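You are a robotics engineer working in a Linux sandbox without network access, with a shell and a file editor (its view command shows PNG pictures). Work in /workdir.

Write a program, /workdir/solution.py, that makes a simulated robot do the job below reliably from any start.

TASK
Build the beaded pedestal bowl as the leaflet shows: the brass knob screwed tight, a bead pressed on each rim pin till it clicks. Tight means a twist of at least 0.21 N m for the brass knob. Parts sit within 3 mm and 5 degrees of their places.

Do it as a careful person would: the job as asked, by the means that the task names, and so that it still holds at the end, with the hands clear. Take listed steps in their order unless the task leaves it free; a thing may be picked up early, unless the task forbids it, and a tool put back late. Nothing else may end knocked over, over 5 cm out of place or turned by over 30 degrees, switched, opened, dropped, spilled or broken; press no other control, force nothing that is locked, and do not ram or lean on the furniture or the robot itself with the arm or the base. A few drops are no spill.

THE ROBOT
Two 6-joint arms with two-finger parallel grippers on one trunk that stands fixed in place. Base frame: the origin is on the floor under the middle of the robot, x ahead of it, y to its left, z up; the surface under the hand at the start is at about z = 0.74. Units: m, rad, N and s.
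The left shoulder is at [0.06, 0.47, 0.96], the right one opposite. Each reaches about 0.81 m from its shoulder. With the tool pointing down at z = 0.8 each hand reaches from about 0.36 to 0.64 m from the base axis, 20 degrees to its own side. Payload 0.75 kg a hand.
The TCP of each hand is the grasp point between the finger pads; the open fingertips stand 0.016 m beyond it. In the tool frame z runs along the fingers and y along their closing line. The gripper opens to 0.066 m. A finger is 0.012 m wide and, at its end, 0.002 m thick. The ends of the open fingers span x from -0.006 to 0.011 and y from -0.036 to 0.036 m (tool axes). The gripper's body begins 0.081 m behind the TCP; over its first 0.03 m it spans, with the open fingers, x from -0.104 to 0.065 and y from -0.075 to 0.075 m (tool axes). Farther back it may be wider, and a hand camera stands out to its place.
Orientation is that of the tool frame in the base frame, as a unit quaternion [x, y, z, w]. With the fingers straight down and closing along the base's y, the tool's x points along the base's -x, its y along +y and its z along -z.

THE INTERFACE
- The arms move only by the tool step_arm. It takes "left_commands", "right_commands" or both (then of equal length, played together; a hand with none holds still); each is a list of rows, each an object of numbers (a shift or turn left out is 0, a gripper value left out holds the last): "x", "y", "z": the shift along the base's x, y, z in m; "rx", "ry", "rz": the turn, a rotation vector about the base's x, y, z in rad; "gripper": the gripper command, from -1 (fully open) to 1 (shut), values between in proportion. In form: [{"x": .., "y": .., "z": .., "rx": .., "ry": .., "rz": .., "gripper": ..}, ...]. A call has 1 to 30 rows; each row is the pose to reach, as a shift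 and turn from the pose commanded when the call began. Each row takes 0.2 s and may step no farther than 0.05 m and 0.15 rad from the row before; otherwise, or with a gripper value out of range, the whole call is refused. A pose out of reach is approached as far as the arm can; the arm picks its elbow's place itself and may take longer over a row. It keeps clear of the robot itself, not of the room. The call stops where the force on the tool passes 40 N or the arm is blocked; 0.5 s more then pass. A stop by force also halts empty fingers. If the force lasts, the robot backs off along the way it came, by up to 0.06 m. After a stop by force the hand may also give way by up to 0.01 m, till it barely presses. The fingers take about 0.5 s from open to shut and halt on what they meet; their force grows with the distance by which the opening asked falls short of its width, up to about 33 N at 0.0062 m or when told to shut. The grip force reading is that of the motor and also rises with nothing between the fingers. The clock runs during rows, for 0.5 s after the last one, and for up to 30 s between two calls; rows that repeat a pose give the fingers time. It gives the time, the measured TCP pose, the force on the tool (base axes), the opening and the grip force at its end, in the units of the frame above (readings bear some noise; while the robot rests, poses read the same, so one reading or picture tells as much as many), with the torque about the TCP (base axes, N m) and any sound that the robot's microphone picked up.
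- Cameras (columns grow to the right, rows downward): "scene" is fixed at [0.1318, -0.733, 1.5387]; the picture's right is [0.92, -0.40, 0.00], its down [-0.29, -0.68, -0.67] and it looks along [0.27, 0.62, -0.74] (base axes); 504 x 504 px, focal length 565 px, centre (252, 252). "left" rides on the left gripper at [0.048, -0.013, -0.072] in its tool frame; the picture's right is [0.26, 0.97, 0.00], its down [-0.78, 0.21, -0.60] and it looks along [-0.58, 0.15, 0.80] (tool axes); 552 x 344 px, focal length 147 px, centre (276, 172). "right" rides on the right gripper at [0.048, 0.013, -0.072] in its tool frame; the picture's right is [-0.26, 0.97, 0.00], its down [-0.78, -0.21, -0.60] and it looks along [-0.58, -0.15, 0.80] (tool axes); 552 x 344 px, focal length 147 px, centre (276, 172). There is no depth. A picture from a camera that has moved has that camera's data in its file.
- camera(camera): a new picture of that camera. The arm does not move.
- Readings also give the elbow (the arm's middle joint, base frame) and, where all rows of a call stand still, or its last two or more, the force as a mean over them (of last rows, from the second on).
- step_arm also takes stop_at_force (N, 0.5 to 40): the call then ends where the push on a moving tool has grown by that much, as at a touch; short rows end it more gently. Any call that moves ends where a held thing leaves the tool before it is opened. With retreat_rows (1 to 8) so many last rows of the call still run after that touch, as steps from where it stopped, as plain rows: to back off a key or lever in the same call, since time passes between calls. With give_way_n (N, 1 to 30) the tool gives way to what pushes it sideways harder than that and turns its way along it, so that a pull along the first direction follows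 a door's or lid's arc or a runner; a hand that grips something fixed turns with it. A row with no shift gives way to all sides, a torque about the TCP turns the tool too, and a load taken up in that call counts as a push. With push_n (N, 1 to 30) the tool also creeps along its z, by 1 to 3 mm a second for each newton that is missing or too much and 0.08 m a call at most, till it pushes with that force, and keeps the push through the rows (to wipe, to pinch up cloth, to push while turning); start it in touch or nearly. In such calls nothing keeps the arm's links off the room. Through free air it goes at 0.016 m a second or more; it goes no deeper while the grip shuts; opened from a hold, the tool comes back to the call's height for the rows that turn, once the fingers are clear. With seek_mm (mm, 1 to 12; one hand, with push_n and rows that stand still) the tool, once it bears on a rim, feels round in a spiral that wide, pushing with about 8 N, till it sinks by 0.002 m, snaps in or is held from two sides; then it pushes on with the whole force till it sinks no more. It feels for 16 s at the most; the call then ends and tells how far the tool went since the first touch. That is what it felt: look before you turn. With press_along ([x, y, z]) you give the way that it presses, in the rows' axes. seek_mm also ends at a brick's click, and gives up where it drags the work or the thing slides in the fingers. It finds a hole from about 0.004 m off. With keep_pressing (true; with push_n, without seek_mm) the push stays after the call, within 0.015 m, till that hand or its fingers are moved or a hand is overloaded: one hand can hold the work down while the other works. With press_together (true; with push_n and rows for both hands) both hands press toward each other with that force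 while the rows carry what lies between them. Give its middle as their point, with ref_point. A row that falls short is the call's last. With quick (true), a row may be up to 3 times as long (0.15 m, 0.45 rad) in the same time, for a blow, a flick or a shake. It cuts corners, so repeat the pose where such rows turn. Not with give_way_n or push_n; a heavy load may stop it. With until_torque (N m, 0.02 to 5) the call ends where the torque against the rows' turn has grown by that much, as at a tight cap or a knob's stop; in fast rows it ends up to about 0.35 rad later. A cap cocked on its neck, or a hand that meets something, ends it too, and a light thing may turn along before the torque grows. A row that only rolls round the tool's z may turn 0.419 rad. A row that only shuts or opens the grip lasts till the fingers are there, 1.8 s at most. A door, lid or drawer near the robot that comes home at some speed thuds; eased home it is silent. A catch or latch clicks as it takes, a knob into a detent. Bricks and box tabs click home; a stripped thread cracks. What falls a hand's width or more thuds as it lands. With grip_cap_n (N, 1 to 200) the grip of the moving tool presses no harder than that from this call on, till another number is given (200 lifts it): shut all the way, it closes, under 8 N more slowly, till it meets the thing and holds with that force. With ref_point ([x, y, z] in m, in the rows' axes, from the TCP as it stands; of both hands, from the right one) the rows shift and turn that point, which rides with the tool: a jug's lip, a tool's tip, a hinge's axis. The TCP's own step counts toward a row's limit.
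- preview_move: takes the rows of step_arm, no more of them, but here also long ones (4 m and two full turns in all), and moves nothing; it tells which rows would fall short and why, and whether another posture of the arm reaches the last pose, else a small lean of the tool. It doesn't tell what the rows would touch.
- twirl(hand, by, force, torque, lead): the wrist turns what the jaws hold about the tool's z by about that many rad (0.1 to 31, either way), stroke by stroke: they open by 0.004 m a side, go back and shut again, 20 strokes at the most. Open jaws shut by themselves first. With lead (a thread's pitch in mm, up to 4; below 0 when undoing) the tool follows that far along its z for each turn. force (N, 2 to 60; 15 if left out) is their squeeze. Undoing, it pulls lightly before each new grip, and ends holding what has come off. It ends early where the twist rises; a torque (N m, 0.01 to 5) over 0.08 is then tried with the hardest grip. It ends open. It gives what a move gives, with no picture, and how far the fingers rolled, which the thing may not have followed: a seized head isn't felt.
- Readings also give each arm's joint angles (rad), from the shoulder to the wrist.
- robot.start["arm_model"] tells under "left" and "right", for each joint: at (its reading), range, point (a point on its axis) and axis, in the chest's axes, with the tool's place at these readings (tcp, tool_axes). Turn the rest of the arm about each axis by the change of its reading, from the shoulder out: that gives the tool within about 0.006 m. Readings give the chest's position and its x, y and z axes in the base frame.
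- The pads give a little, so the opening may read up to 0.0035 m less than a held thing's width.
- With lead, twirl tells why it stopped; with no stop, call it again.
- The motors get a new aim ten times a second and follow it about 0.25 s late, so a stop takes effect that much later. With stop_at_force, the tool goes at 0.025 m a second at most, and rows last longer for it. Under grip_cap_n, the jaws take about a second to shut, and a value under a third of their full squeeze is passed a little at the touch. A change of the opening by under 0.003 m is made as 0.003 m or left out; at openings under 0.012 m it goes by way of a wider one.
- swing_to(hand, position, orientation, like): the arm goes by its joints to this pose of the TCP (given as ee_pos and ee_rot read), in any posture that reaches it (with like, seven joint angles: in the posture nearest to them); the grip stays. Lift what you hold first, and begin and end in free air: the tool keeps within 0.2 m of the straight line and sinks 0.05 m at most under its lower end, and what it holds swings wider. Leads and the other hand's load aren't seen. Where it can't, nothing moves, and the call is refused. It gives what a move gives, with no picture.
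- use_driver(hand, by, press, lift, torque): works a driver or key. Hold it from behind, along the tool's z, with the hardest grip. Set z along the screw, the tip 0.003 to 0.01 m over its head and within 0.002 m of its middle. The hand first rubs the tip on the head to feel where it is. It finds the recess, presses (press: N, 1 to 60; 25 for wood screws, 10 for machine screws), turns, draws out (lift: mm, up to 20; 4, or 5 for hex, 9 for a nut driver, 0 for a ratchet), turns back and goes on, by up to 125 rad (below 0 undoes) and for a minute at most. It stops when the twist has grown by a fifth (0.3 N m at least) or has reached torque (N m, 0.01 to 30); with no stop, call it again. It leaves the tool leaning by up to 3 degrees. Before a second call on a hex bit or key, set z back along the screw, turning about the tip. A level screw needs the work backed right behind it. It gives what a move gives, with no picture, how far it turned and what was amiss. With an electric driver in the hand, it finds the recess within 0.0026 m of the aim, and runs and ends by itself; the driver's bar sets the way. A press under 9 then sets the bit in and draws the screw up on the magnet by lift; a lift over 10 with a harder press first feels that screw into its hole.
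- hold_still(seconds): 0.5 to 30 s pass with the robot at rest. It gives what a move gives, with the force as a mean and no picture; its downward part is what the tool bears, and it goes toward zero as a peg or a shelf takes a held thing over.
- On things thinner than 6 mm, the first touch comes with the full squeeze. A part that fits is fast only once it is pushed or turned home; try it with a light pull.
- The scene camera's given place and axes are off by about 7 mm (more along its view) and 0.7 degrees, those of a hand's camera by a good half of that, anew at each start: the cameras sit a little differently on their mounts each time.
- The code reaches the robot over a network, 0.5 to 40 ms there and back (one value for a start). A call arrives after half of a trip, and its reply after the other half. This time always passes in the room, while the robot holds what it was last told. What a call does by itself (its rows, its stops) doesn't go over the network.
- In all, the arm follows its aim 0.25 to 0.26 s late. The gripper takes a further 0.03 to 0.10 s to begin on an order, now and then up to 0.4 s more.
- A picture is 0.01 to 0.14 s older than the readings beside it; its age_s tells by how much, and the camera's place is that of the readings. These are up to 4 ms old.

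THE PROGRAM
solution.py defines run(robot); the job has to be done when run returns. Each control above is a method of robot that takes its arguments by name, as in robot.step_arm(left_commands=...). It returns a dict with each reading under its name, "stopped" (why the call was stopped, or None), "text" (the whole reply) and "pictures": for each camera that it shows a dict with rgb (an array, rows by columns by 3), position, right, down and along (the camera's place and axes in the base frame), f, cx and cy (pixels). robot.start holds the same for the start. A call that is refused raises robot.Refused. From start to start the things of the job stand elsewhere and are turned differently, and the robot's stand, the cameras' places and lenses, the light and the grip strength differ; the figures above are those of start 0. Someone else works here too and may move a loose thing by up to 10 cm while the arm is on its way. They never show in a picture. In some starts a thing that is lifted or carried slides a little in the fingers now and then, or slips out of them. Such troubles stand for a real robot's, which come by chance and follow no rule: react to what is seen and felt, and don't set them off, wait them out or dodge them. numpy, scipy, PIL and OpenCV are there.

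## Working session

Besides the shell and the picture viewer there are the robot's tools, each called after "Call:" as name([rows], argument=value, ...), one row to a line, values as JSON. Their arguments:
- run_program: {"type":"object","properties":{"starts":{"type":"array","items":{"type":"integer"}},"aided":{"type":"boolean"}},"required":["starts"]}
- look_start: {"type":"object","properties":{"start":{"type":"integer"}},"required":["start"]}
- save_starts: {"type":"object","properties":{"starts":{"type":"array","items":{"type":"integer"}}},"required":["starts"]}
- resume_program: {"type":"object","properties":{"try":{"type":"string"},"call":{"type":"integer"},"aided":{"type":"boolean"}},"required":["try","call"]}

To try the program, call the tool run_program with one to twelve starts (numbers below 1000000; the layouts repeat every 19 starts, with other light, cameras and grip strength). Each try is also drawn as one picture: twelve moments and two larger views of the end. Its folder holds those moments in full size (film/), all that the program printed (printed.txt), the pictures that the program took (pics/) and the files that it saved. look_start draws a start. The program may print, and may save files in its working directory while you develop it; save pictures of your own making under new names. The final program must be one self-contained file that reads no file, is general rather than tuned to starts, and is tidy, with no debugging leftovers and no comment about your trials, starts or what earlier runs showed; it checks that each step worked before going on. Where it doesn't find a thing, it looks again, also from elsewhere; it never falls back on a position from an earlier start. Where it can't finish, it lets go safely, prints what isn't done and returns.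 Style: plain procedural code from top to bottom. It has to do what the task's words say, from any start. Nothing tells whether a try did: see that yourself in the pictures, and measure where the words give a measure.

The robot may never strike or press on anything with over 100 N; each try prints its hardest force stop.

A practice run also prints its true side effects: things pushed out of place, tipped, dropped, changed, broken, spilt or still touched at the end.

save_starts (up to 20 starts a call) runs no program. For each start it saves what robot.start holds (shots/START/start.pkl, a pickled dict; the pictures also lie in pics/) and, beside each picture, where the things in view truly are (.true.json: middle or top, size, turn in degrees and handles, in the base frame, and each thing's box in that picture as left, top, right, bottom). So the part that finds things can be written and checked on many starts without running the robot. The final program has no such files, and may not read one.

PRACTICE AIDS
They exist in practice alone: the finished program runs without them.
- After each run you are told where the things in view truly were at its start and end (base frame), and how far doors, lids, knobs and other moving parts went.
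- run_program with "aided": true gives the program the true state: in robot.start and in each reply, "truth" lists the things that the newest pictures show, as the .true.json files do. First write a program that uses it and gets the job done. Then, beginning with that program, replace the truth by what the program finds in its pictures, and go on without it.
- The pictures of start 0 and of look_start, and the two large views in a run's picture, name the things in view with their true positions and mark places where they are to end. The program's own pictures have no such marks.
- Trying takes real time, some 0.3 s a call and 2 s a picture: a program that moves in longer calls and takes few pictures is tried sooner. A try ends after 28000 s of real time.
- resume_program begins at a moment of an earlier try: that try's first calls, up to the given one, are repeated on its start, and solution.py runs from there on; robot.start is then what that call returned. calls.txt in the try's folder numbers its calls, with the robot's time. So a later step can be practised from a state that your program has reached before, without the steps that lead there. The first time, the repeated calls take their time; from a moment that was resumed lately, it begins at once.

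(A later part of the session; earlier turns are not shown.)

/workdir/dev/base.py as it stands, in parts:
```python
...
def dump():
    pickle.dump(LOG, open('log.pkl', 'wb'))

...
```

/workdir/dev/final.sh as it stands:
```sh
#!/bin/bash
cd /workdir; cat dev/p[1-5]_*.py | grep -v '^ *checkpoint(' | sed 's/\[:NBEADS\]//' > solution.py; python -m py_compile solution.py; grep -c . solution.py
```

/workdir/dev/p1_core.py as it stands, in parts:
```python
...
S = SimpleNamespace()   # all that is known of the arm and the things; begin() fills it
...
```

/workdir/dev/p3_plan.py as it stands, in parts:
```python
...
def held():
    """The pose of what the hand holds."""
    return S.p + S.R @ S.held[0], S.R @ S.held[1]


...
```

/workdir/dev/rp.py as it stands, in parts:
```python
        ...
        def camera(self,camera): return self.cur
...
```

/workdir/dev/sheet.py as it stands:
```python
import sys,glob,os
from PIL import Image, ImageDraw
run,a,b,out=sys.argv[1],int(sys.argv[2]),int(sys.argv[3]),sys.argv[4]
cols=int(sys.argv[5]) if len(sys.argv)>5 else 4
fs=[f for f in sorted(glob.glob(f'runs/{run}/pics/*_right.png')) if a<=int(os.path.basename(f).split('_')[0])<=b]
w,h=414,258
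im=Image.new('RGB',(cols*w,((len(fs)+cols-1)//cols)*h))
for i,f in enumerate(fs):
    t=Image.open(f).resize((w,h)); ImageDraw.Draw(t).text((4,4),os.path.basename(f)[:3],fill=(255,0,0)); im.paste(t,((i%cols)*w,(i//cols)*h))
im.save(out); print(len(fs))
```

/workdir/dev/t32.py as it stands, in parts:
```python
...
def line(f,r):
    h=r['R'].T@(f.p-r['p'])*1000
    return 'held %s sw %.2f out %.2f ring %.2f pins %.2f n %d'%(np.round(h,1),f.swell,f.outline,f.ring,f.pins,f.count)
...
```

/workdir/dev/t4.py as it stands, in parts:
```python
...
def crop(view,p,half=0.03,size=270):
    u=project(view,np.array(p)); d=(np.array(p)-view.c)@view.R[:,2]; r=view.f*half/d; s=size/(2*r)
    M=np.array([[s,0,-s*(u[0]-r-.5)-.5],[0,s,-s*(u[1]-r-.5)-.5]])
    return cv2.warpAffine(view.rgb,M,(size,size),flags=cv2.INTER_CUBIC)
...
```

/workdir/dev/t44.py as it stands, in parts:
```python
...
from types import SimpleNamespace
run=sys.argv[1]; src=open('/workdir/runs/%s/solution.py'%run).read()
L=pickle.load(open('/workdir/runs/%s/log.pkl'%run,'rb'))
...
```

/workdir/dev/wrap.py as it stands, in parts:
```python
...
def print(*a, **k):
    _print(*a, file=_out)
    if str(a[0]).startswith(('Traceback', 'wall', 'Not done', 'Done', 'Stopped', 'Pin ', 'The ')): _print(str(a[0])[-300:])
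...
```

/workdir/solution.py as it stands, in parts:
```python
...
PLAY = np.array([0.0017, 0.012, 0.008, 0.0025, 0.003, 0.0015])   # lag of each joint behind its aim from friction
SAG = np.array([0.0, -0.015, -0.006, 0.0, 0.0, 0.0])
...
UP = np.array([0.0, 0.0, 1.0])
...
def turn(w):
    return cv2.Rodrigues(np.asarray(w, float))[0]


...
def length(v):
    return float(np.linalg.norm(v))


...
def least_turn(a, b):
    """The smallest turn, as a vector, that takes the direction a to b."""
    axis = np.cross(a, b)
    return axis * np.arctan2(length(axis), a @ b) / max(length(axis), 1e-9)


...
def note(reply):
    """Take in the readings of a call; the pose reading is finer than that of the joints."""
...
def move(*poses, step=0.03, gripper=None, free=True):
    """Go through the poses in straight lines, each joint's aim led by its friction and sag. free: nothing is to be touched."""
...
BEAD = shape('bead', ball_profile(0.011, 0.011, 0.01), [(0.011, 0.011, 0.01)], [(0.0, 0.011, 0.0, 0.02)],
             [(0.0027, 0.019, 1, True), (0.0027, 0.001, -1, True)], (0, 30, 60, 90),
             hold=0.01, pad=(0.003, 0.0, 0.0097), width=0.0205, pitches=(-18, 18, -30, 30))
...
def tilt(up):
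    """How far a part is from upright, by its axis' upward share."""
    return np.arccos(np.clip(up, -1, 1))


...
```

View /tmp/f502.png

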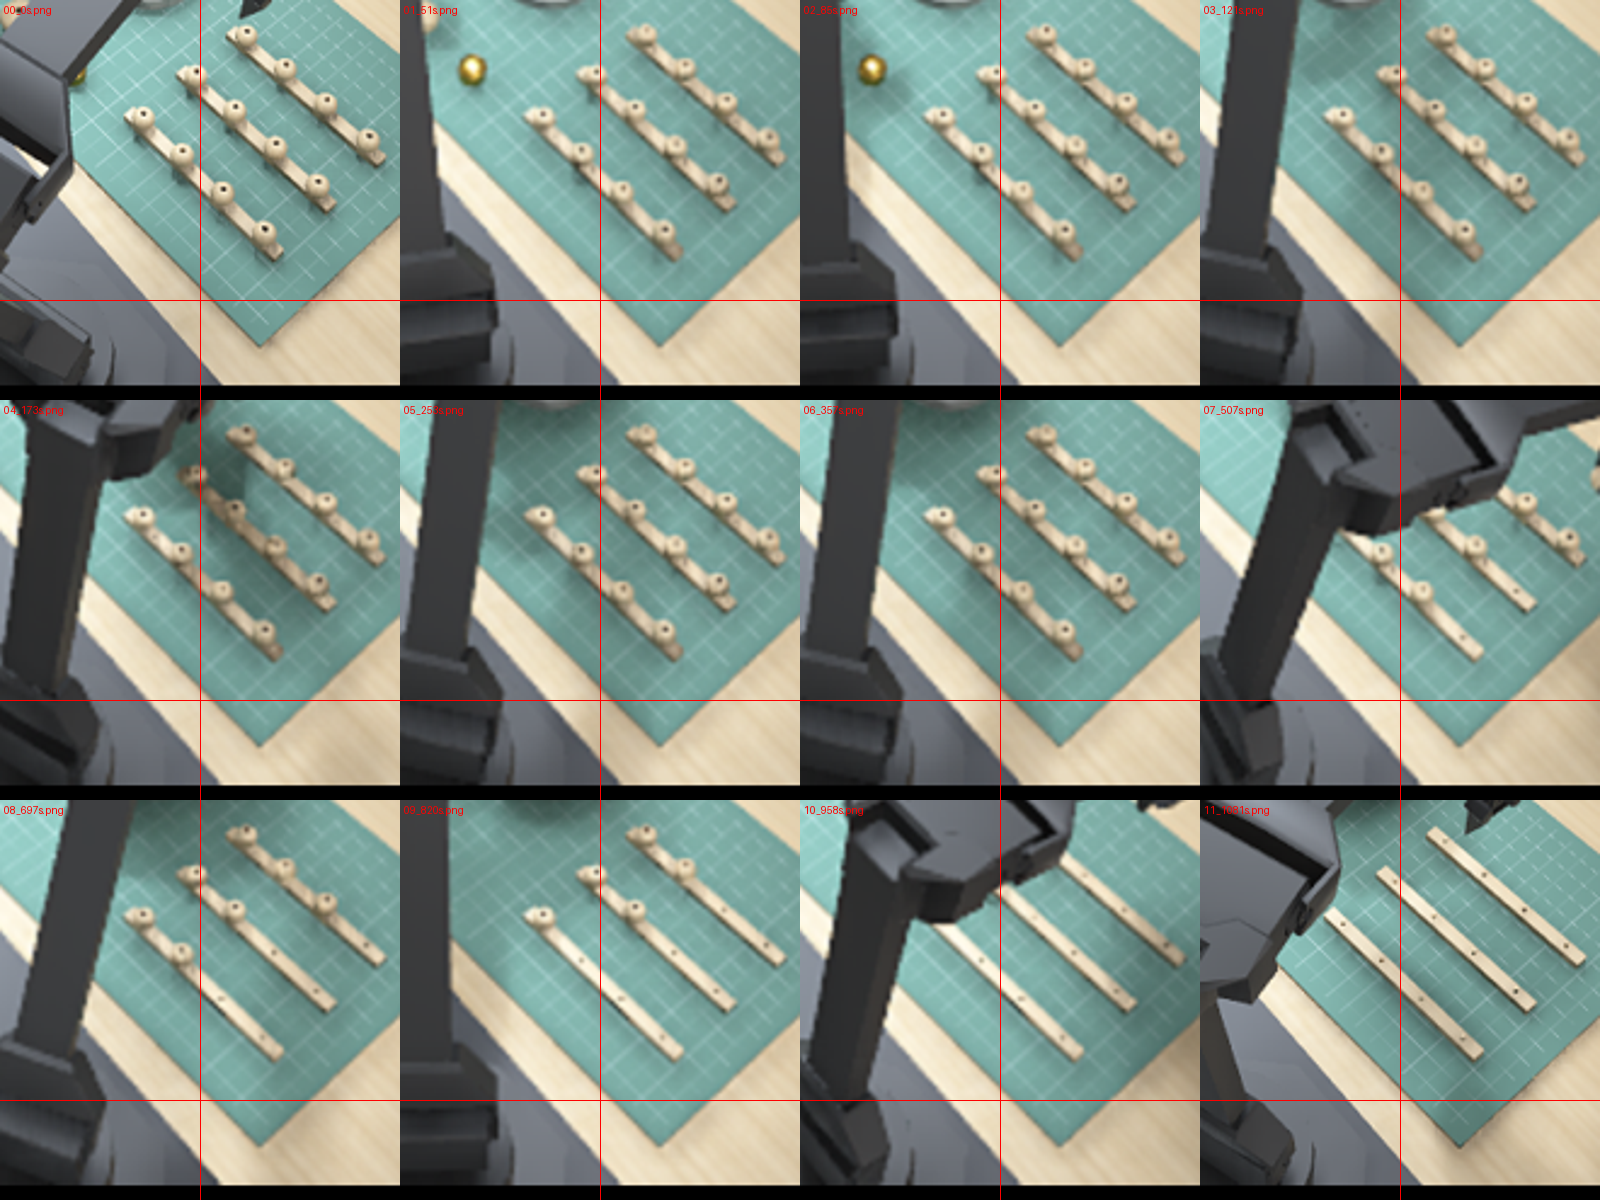

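```bash
cd /workdir && ls runs/048_start502/pics/*_right.png | sed 's/.*\///' | sed -n 13,48p | tr '\n' ' '; python - <<'EOF'
from PIL import Image, ImageDraw
import glob
fs=sorted(glob.glob('runs/048_start502/film/*.png'))
im=Image.new('RGB',(4*360,3*360))
for i,f in enumerate(fs):
    t=Image.open(f).crop((295,150,415,270)).resize((360,360),Image.BICUBIC); d=ImageDraw.Draw(t)
    d.line([(180,0),(180,360)],fill=(255,0,0)); d.line([(0,285),(360,285)],fill=(255,0,0)); d.text((4,4),f.split('/')[-1],fill=(255,0,0))
    im.paste(t,((i%4)*360,(i//4)*360))
im.save('/tmp/f502.png')
EOF
python dev/sheet.py 048_start502 22 45 /tmp/s502.png 4
```

```text
030_right.png 033_right.png 035_right.png 042_right.png 046_right.png 048_right.png 051_right.png 057_right.png 061_right.png 066_right.png 068_right.png 081_right.png 084_right.png 086_right.png 089_right.png 100_right.png 103_right.png 108_right.png 110_right.png 116_right.png 120_right.png 122_right.png 125_right.png 133_right.png 137_right.png 143_right.png 145_right.png 151_right.png 154_right.png 156_right.png 158_right.png 160_right.png 282_right.png 284_right.png 294_right.png 297_right.png 7
```

View /tmp/f502.png

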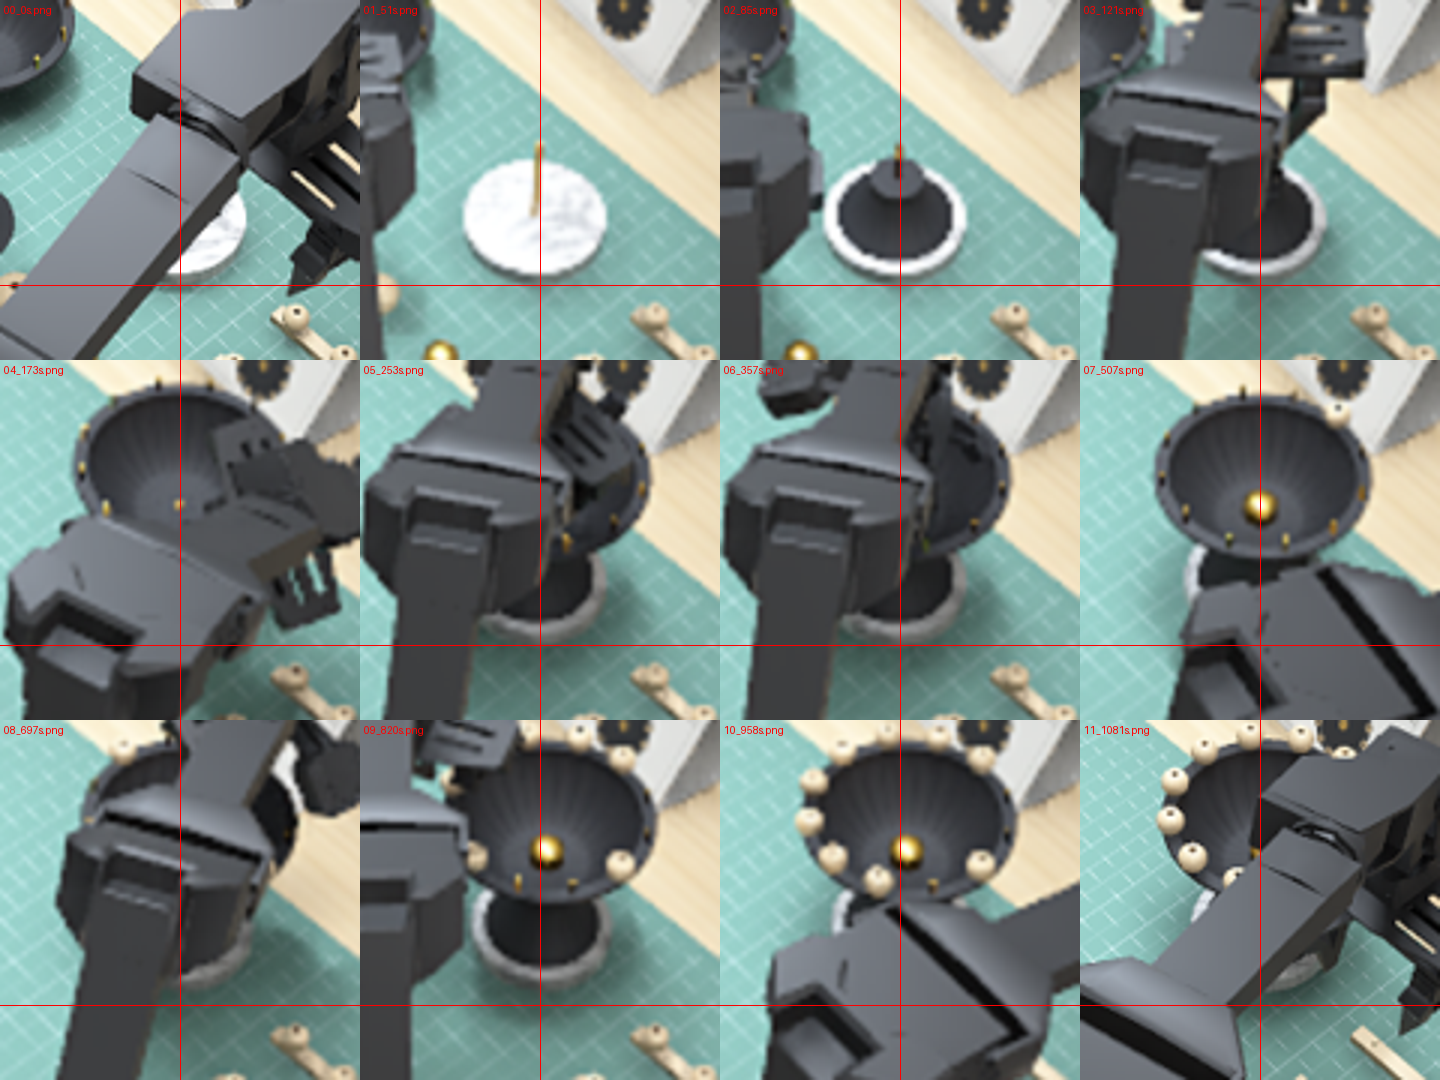

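View /tmp/s502.png

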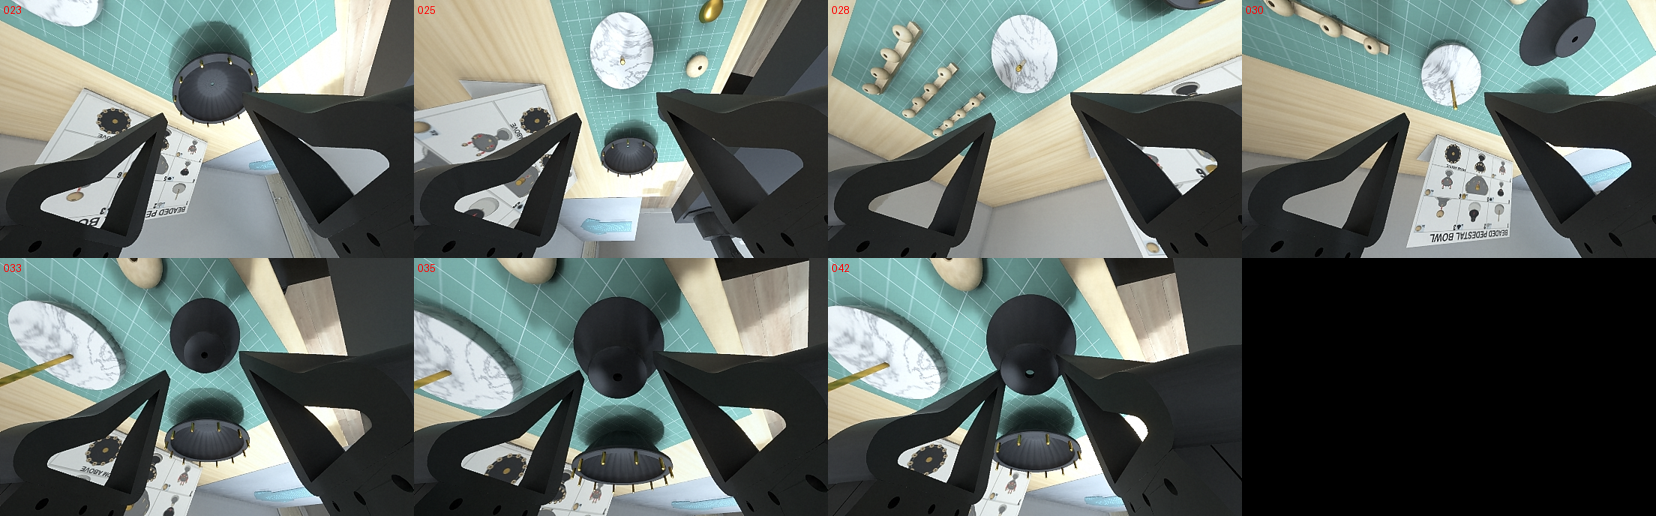

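```bash
cd /workdir && python - <<'EOF'
import glob,os
from PIL import Image, ImageDraw
def sheet(run,t0,t1,out,cols=5):
    cams=[l.split() for l in open(f'runs/{run}/calls.txt') if 'camera' in l]
    fs=sorted(glob.glob(f'runs/{run}/pics/*_right.png'))[1:]
    print(len(cams),len(fs))
    sel=[(c,f) for c,f in zip(cams,fs) if t0<=float(c[1])<=t1]
    w,h=400,300
    im=Image.new('RGB',(cols*w,((len(sel)+cols-1)//cols)*h))
    for i,(c,f) in enumerate(sel):
        t=Image.open(f).crop((116,20,436,260)).resize((w,h),Image.BICUBIC); ImageDraw.Draw(t).text((4,4),'#%s %ss %s'%(c[0],c[1],os.path.basename(f)[:3]),fill=(255,0,0)); im.paste(t,((i%cols)*w,(i//cols)*h))
    im.save(out)
open('dev/tsheet.txt','w').write('see summary')
sheet('048_start502',565,703,'/tmp/s502.png')
EOF
sed -n 355,425p runs/048_start502/calls.txt | awk '{printf "%s:%s:%s ", $1,$2,substr($4,1,4)}'
```

```text
144 144
355:615.0:came 356:616.9:step 357:618.7:step 358:620.4:step 359:621.4:step 360:622.5:step 361:622.6:came 362:625.2:step 363:628.2:step 364:628.2:came 365:629.9:step 366:630.0:came 367:631.1:step 368:631.1:came 369:633.7:step 370:633.8:came 371:635.5:step 372:636.5:step 373:638.4:step 374:638.5:came 375:640.5:step 376:642.2:step 377:644.2:step 378:645.1:step 379:646.1:step 380:647.0:step 381:648.0:step 382:651.6:step 383:651.7:came 384:653.4:step 385:653.4:came 386:655.5:step 387:657.2:step 388:659.0:step 389:660.7:step 390:661.7:step 391:662.8:step 392:662.9:came 393:665.7:step 394:668.5:step 395:668.5:came 396:670.1:step 397:670.1:came 398:671.2:step 399:671.3:came 400:673.3:step 401:675.1:step 402:677.6:step 403:679.0:step 404:679.0:came 405:681.0:step 406:681.0:came 407:683.0:step 408:684.4:step 409:684.4:came 410:686.8:step 411:686.8:came 412:688.2:step 413:688.2:came 414:690.3:step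 415:692.0:step 416:693.8:step 417:696.0:step 418:697.3:step 419:697.4:came 420:698.5:step 421:699.5:step 422:702.1:step 423:702.2:came 424:704.2:step 425:705.9:step 
```

View /tmp/s502.png

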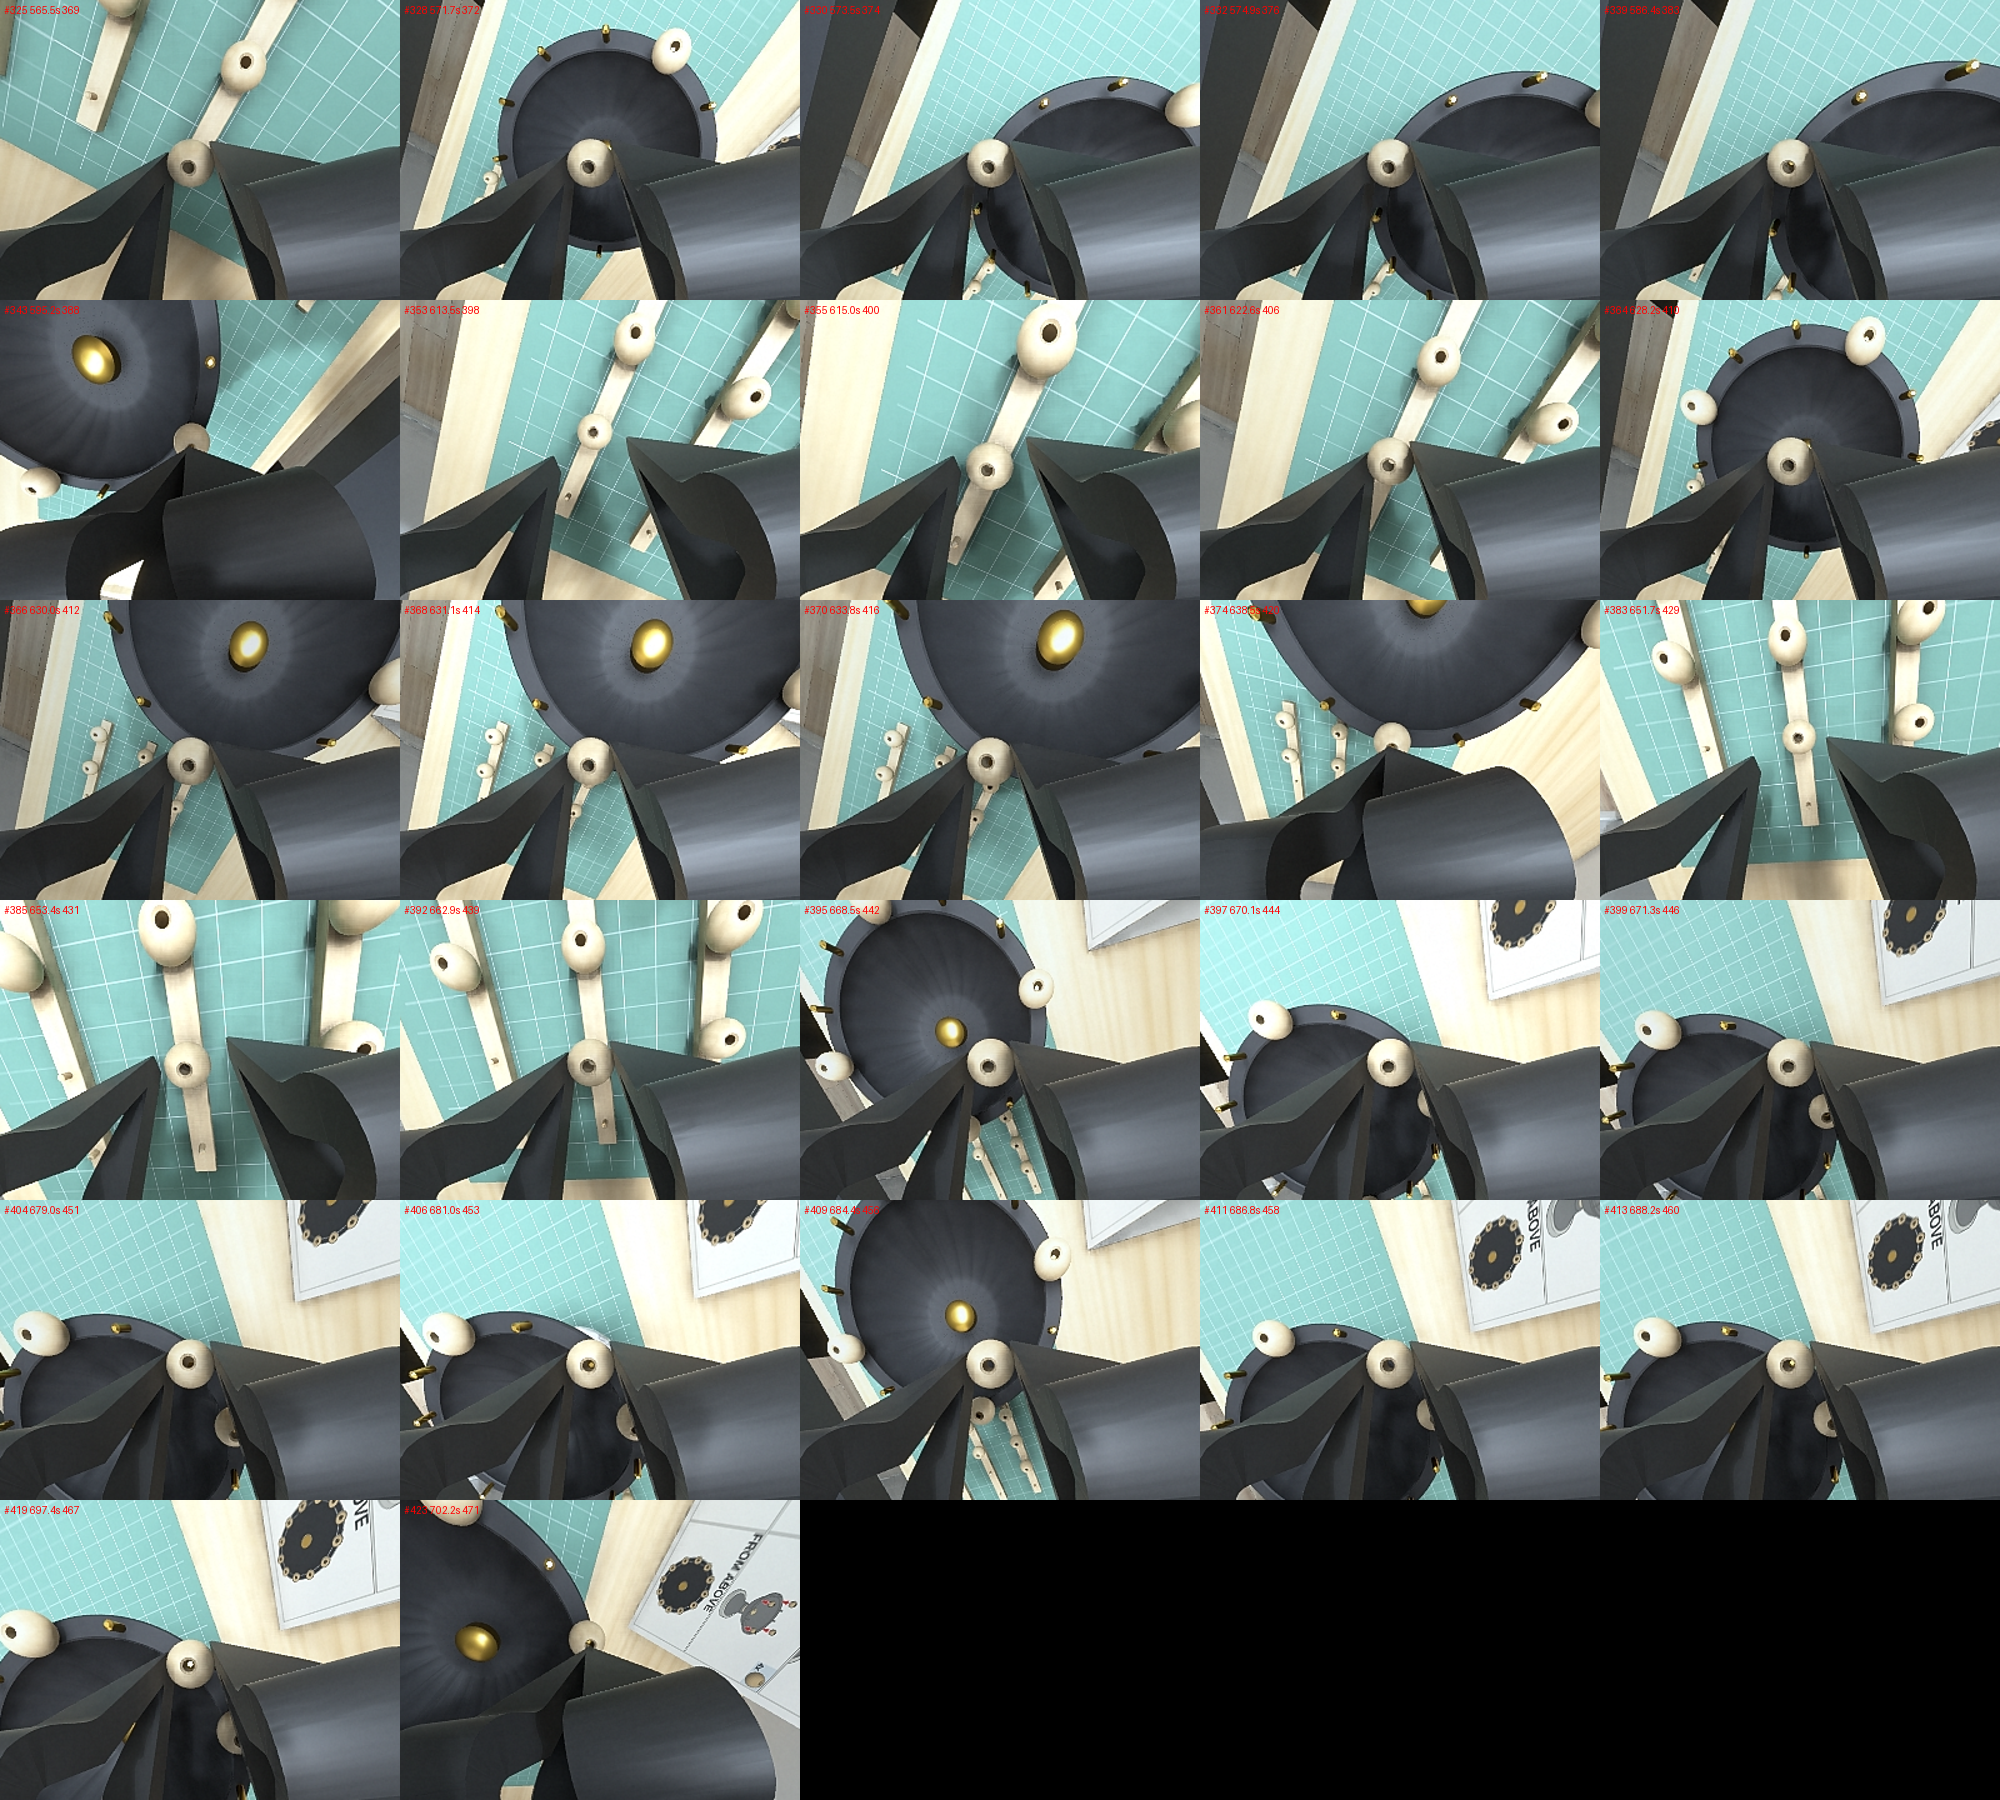

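```bash
cd /workdir && cat runs/048_start502/pics/451_right.json; cat > dev/t49.py <<'EOF'
"""see_held chained over saved pictures of a final-build run: RUN pic pic ... (a trailing p = pushed)"""
import sys,json,numpy as np,cv2
from PIL import Image
from types import SimpleNamespace
src=''.join(open('dev/'+f).read() for f in ('p1_core.py','p2_vision.py','p3_plan.py','p4_find.py'))
G={'__name__':'sol'}; exec(compile(src,'sol','exec'),G); S=G['S']; S.carried=SimpleNamespace(part=G['BEAD'])
np.set_printoptions(suppress=True,linewidth=200,precision=1)
seatR=G['nearest_rotation'](np.array([[-0.26,0.97,0],[-0.78,-0.21,-0.6],[-0.58,-0.15,0.8]]).T); seatp=np.array([0.048,0.013,-0.072])
last=[None]; f0=G['fit_held_part']
def spy(*a): last[0]=f0(*a); return last[0]
G['fit_held_part']=spy
def load(run,n):
    j=json.load(open('runs/%s/pics/%03d_right.json'%(run,n))); rgb=np.array(Image.open('runs/%s/pics/%03d_right.png'%(run,n)).convert('RGB'))
    Rc=G['nearest_rotation'](np.array([j['right'],j['down'],j['along']]).T); c=np.array(j['position'])
    R=Rc@seatR.T; p=c-R@seatp
    v=SimpleNamespace(rgb=rgb,f=j['f'],cx=j['cx'],cy=j['cy'],c=c,R=Rc,tool=(p,R),width=0.0205); return G['prepare'](v),p,R
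if __name__=='__main__':
    run=sys.argv[1]; tiles=[]
    for i,a in enumerate(sys.argv[2:]):
        v,S.p,S.R=load(run,int(a.rstrip('p')))
        if i==0: S.held=(np.array(G['BEAD'].pad)-0.01*S.R[2],S.R.T); G['see_held'](v); G['see_held'](v)
        ok=G['see_held'](v,pushed=a.endswith('p')); f=last[0]; p,R=G['held']()
        print(a,ok,'tcp',S.p*1000,'bead',p*1000,'held',S.held[0]*1000,'tilt %.0f out %.2f ring %.2f n %d sw %.2f'%(np.degrees(G['tilt'](R[2,2])),f.outline,f.ring,f.count,f.swell))
        k=5; im=cv2.resize(v.rgb,None,fx=k,fy=k,interpolation=cv2.INTER_CUBIC); pts,_,kind=G['outline'](v,G['BEAD'],p,R)
        for uv,kk in zip(G['project'](v,pts),kind): cv2.circle(im,tuple((uv*k).round().astype(int).tolist()),1,(255,0,0) if kk else (0,255,255),-1)
        tiles.append(im[120*k:185*k,235*k:300*k])
    Image.fromarray(np.hstack(tiles)).save('/tmp/t49.png')
EOF
python dev/t49.py 048_start502 439 442 444 446 451p 453p 456 458 460 467p
```

```text
{"position": [0.5253, -0.1058, 1.002], "right": [0.9364, -0.3463, -0.0576], "down": [-0.3007, -0.8759, 0.3773], "along": [-0.1811, -0.336, -0.9243], "f": 147.1, "cx": 276.0, "cy": 172.0, "age_s": 0.035}439 True tcp [ 382.6 -422.5  796.9] bead [ 379.  -414.   785.5] held [ 5.6 -1.5 13.5] tilt 6 out 0.88 ring 0.94 n 78 sw -0.12
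442 True tcp [ 484.4 -205.9  958. ] bead [ 483.9 -196.3  946.4] held [ 5.7 -1.7 13.8] tilt 3 out 0.92 ring 1.00 n 82 sw -0.08
444 True tcp [ 505.9 -139.2  940.1] bead [ 505.4 -129.7  927.7] held [ 5.6 -1.7 14.4] tilt 3 out 0.90 ring 1.00 n 81 sw 0.00
446 True tcp [ 512.4 -135.3  937.1] bead [ 512.  -125.9  924.3] held [ 5.4 -1.8 14.8] tilt 3 out 0.89 ring 1.00 n 80 sw 0.06
451p True tcp [ 510.1 -132.3  920. ] bead [ 508.9 -125.3  910.2] held [ 4.1 -2.  11.2] tilt 18 out 0.88 ring 0.62 n 73 sw -0.04
453p True tcp [ 509.4 -134.2  934.6] bead [ 507.9 -125.9  924.1] held [ 5.3 -2.3 12.2] tilt 10 out 0.88 ring 0.94 n 78 sw -0.05
456 True tcp [ 485.5 -207.9  959.9] bead [ 484.2 -199.2  949.3] held [ 5.  -2.3 12.6] tilt 7 out 0.92 ring 1.00 n 82 sw 0.08
458 True tcp [ 520.3 -121.9  942. ] bead [ 519.6 -112.9  931.5] held [ 4.7 -2.3 12.9] tilt 4 out 0.89 ring 0.94 n 79 sw 0.12
460 True tcp [ 521.8 -123.5  931.8] bead [ 521.  -114.3  921.5] held [ 4.6 -2.5 12.8] tilt 3 out 0.92 ring 0.81 n 79 sw 0.15
467p True tcp [ 520.8 -123.8  912.2] bead [ 519.6 -114.7  902. ] held [ 4.6 -2.6 12.7] tilt 4 out 0.90 ring 1.00 n 81 sw 0.09
```

```bash
cd /workdir && rm -f dev/tsheet.txt && cat > dev/tsheet.py <<'EOF'
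"""contact sheet of the right hand's pictures by robot time: RUN t0 t1 out [cols]"""
import sys,glob,os
from PIL import Image, ImageDraw
run,t0,t1,out=sys.argv[1],float(sys.argv[2]),float(sys.argv[3]),sys.argv[4]; cols=int(sys.argv[5]) if len(sys.argv)>5 else 7
cams=[l.split() for l in open(f'runs/{run}/calls.txt') if 'camera' in l]
fs=sorted(glob.glob(f'runs/{run}/pics/*_right.png'))[1:]
sel=[(c,f) for c,f in zip(cams,fs) if t0<=float(c[1])<=t1]
w,h=280,210
im=Image.new('RGB',(cols*w,((len(sel)+cols-1)//cols)*h))
for i,(c,f) in enumerate(sel):
    t=Image.open(f).crop((116,10,436,250)).resize((w,h),Image.BICUBIC); ImageDraw.Draw(t).text((4,4),'#%s %ss %s'%(c[0],c[1],os.path.basename(f)[:3]),fill=(255,0,0)); im.paste(t,((i%cols)*w,(i//cols)*h))
im.save(out); print(len(sel))
EOF
for s in 501 507 509 511; do echo "== $s"; grep camera runs/048_start$s/calls.txt | awk '{printf "%s:%d ", $1,$2}' | cut -c100-; echo; done
```

```text
== 501
68 50:81 53:85 57:90 59:92 67:103 70:107 72:108 74:110 76:112 79:116 83:123 85:125 88:127 91:134 93:139 95:143 104:159 107:164 112:178 114:179 121:188 124:193 126:195 128:196 134:205 278:497 280:498 290:513 293:520 295:522 297:523 302:530 306:535 312:544 314:546 324:560 327:566 329:568 331:569 340:584 345:595 356:615 358:617 363:623 366:629 368:630 370:631 377:642 381:651 394:674 396:675 401:681 404:687 406:688 408:690 416:702 420:705 428:716 430:717 440:732 443:738 445:739 447:741 456:755 460:760 467:771 469:773 475:780 479:793 481:796 483:797 491:809 495:814 504:831 506:833 512:840 516:853 518:854 520:856 529:869 533:874 545:894 547:896 553:903 556:908 558:910 560:911 570:927 575:938 586:958 588:959 594:967 597:972 599:973 601:975 610:989 615:998 625:1017 627:1019 637:1033 640:1040 642:1041 644:1042 649:1050 653:1054 664:1069 666:1070 671:1076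 675:1089 677:1091 679:1092 684:1099 689:1110 698:1123 700:1125 707:1134 710:1139 712:1141 714:1142 718:1147 722:1152 

== 507
69 49:80 52:84 56:90 58:91 64:99 67:104 69:105 71:106 76:113 79:116 83:124 85:125 91:133 94:140 96:144 98:148 102:157 105:162 110:177 112:179 119:189 122:193 124:195 126:197 131:203 248:452 250:454 257:463 260:470 262:471 264:472 268:478 272:483 281:497 283:498 291:509 294:515 296:517 298:518 304:527 309:538 318:554 320:555 324:559 327:565 329:567 331:568 334:572 336:574 339:583 345:595 348:602 351:606 354:610 357:616 360:624 364:642 366:643 372:651 375:661 381:673 384:679 387:686 390:694 393:700 396:706 399:714 401:715 407:723 410:733 416:746 419:751 422:758 425:766 428:772 431:780 434:791 436:793 441:799 444:804 446:806 448:807 452:813 457:824 467:842 469:844 479:858 482:864 484:866 486:867 493:878 497:882 505:894 507:895 512:901 515:906 517:908 519:909 528:923 532:927 543:943 545:945 552:954 556:967 558:969 560:971 565:978 569:983 578:998 580:1000 587:1009 590:1016 592:1017 594:1019 603:1033 608:1044 623:1070 625:1071 630:1077 633:1082 635:1084 637:1085 643:1094 648:1105 659:1125 661:1127 670:1140 673:1145 675:1146 677:1147 684:1159 688:1167 697:1186 699:1187 709:1202 712:1208 714:1210 716:1211 718:1214 722:1219 732:1233 734:1234 742:1245 745:1250 747:1252 749:1253 753:1258 757:1262 770:1280 772:1281 775:1283 778:1288 780:1290 782:1292 790:1304 794:1309 

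== 509
66 42:71 45:74 48:78 50:79 60:94 63:98 65:100 67:103 73:112 76:115 80:121 82:122 87:128 90:132 92:134 94:135 97:138 100:141 104:149 106:150 113:160 116:166 118:171 120:176 127:188 130:193 135:209 137:210 145:221 148:225 150:227 152:228 159:238 277:493 279:495 284:500 287:508 289:510 291:511 298:521 302:528 312:542 314:544 319:549 322:556 324:557 326:559 335:573 340:584 348:599 350:601 355:606 358:613 360:615 362:616 369:627 373:635 382:652 384:653 390:661 393:666 395:668 397:669 402:676 406:679 417:694 419:696 425:703 428:708 430:710 432:711 436:717 440:721 447:733 449:734 456:743 460:757 462:758 464:760 469:767 473:772 481:786 483:787 488:793 491:799 493:800 495:801 497:803 502:815 512:833 514:835 521:844 524:849 526:851 528:852 532:857 537:868 549:888 551:890 555:893 558:899 560:900 562:901 571:916 575:925 586:945 588:946 593:952 596:958 598:960 600:961 602:964 606:968 617:983 619:984 625:992 629:1005 631:1007 633:1008 638:1015 643:1028 652:1040 654:1042 659:1047 662:1053 664:1055 666:1056 675:1071 679:1075 

== 511
0 43:74 46:79 48:80 53:86 56:90 58:92 60:95 62:97 65:101 69:107 71:108 74:111 77:115 79:116 81:117 91:132 94:135 98:143 100:144 106:152 109:158 111:163 113:167 122:184 125:189 130:203 132:204 142:218 145:223 147:225 149:226 158:240 272:481 274:482 280:490 283:496 285:498 287:499 295:512 299:517 311:536 313:537 319:545 322:550 324:552 326:553 332:562 337:572 348:590 350:592 356:599 359:605 361:607 363:608 365:611 369:619 379:637 381:639 384:641 387:646 389:648 391:649 393:652 397:656 403:665 405:666 412:675 415:681 417:682 419:683 425:692 429:697 439:714 441:715 448:724 452:738 454:740 456:741 461:748 465:753 476:773 478:774 481:776 485:788 487:790 489:791 494:798 498:804 511:826 513:828 520:837 523:842 525:844 527:845 533:854 538:865 550:885 552:887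 562:901 565:907 567:908 569:910 571:912 575:921 584:938 586:940 592:947 595:954 597:955 599:956 603:963 607:967 618:983 620:984 625:990 628:995 630:997 632:998 638:1007 642:1011 649:1020 651:1022 656:1027 659:1032 661:1034 663:1035 669:1044 673:1050 
```

```bash
cd /workdir && python dev/tsheet.py 048_start507 553 815 /tmp/s507.png 7
```

```text
42
```

View /tmp/s507.png

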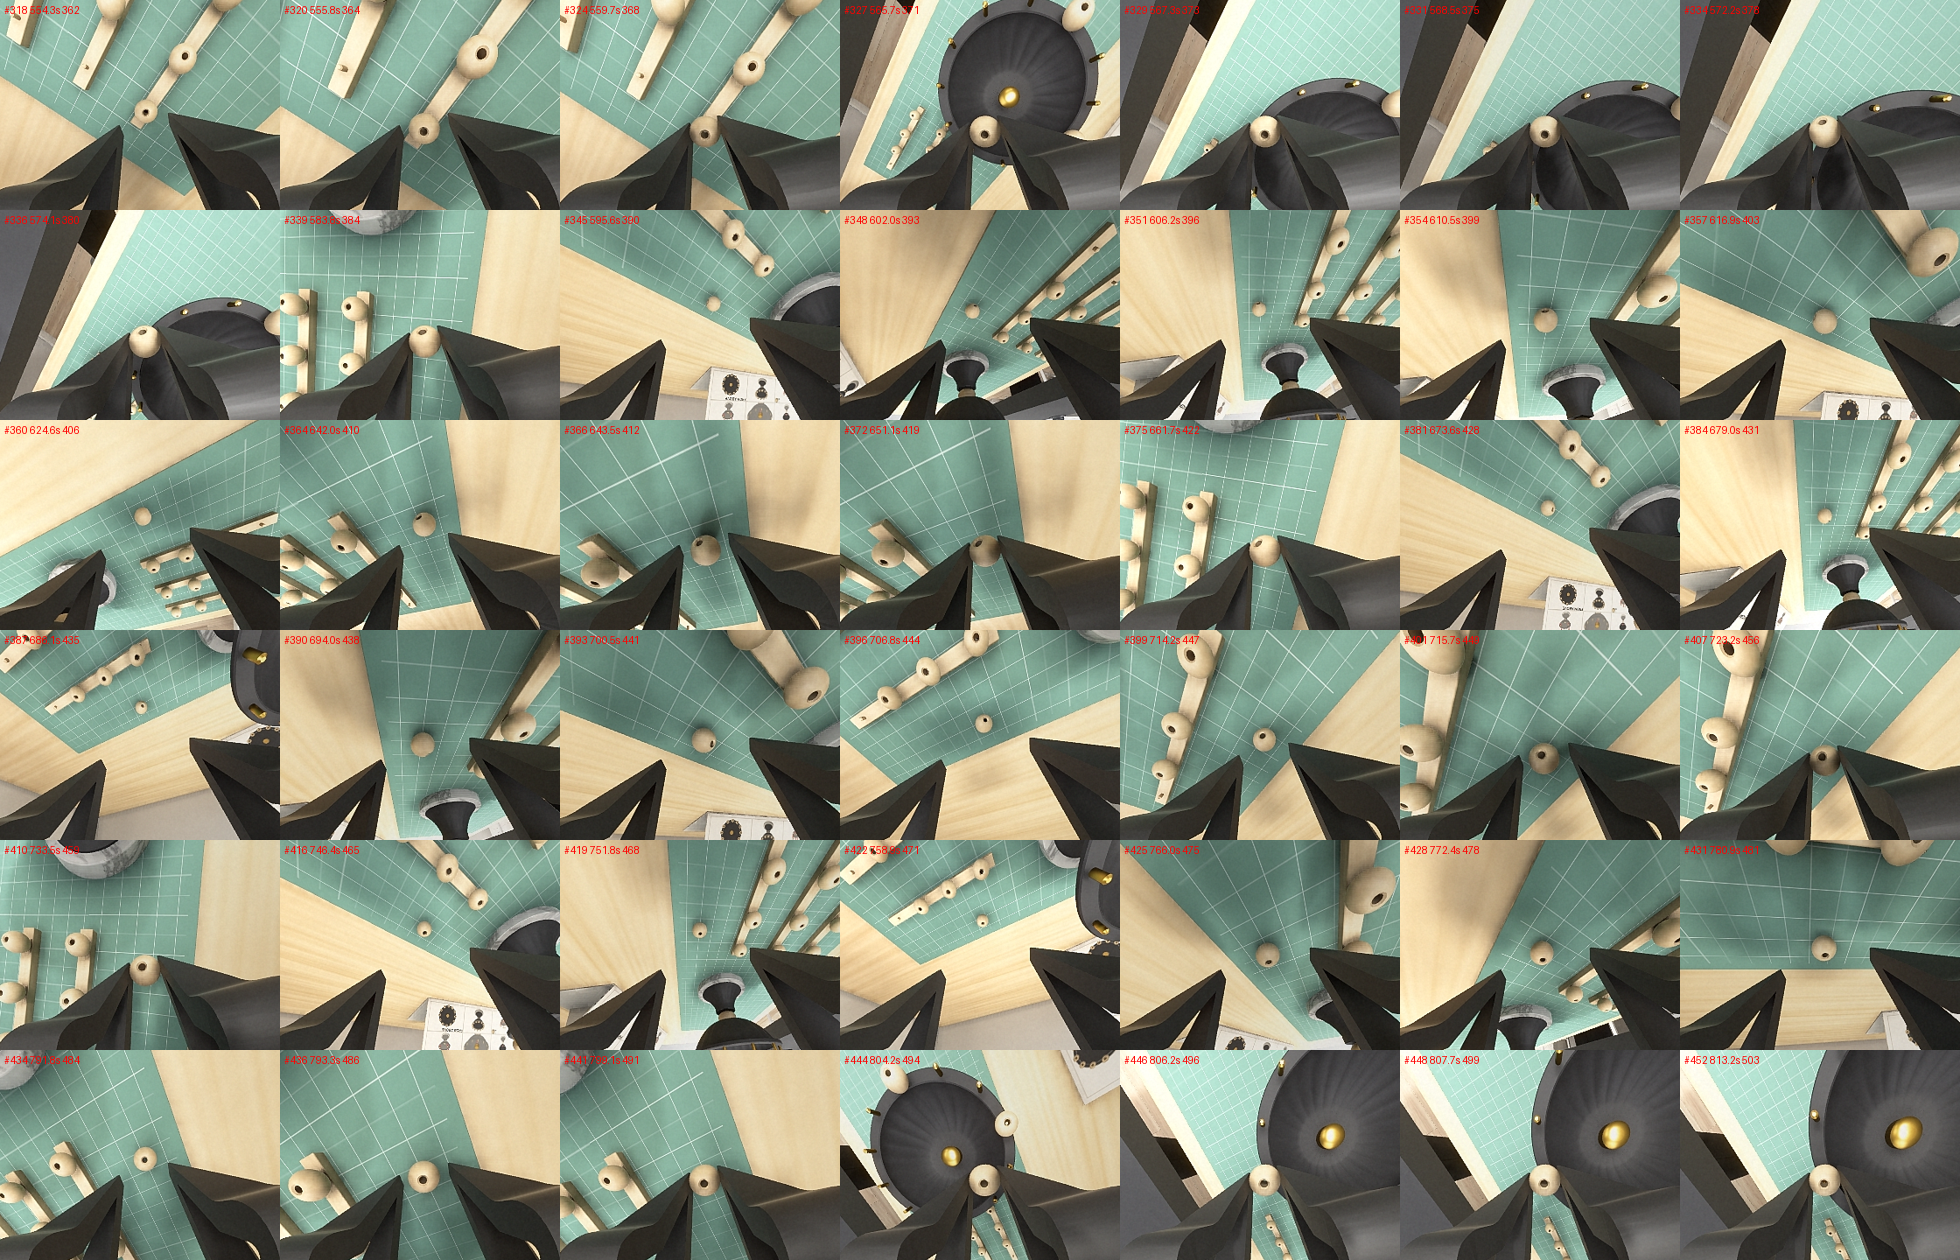

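```bash
cd /workdir && cat > dev/e19.py <<'EOF'


def run(robot):
    import pickle
    np.set_printoptions(suppress=True, linewidth=200, precision=1)
    vars(S).update(pickle.load(open('/workdir/runs/046_start400/state_knob.pkl', 'rb')))
    S.robot, S.theta, S.bend, S.origin, S.sag = robot, np.zeros(18), np.zeros(6), np.zeros(3), SAG
    def show(tag):
        r = robot.camera(camera='scene'); r2 = robot.camera(camera='right')
        seen = {t['name'].split()[-1]: t for t in r['truth'] + r2['truth']}
        near = [t for t in r['truth'] + r2['truth'] if 'bead' in t['name'] and length(np.array(t['centre']) - S.p) < 0.03][:1]
        print(tag, 'tcp', S.p * 1000, 'F', S.reply['right_force'], ' | '.join('%s %s t%s' % (t['name'].split()[-1], np.array(t['centre']) * 1000, t['tilt']) for t in [seen[k] for k in ('plinth', 'dish') if k in seen] + near))
    note(robot.hold_still(seconds=0.5))
    S.aim = S.q + S.sag + [0, PLAY[1] + 0.004, 0, 0, 0, 0]
    S.carried = SimpleNamespace(part=BEAD)
    before, after = pickle.load(open('/workdir/dev/wedge.pkl', 'rb'))
    S.held = after[0], turn(least_turn(before[1][:, 2], S.R[2])) @ after[1]
    show('start tilt %.0f' % np.degrees(tilt(held()[1][2, 2])))
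    VARIANT
    show('backed')
    move((S.p + 0.03 * UP, S.R), step=0.01, free=False); show('up')
EOF
python - <<'EOF'
import sys,pickle,numpy as np
sys.path.insert(0,'/workdir/dev'); sys.argv=['x']
from t49 import *
out=[]
for i,a in enumerate('439 442 444 446 451p'.split()):
    v,S.p,S.R=load('048_start502',int(a.rstrip('p')))
    if i==0: S.held=(np.array(G['BEAD'].pad)-0.01*S.R[2],S.R.T); G['see_held'](v); G['see_held'](v)
    G['see_held'](v,pushed=a.endswith('p')); out.append(S.held)
pickle.dump(out[-2:],open('dev/wedge.pkl','wb')); print(out[-2][1][:,2]*100,out[-1][1][:,2]*100)
EOF
cat > dev/mk19.sh <<'EOF'
#!/bin/bash
cd /workdir; python - "$1" <<'PY'
import sys,glob
src=''.join(open(f).read() for f in sorted(glob.glob('dev/p[1-5]_*.py')))
open('solution.py','w').write(src+open('dev/e19.py').read().replace('VARIANT',sys.argv[1]))
PY
python -m py_compile solution.py
EOF
chmod +x dev/mk19.sh; dev/mk19.sh "p, R = held(); p, R = tool_for(p, S.R); move((p + 0.002 * UP, R), (p + 0.025 * UP, R), step=0.01, free=False)"
```

```text
[ 32.1   0.7 -94.7] [ 53.6   4.4 -84.3]
```

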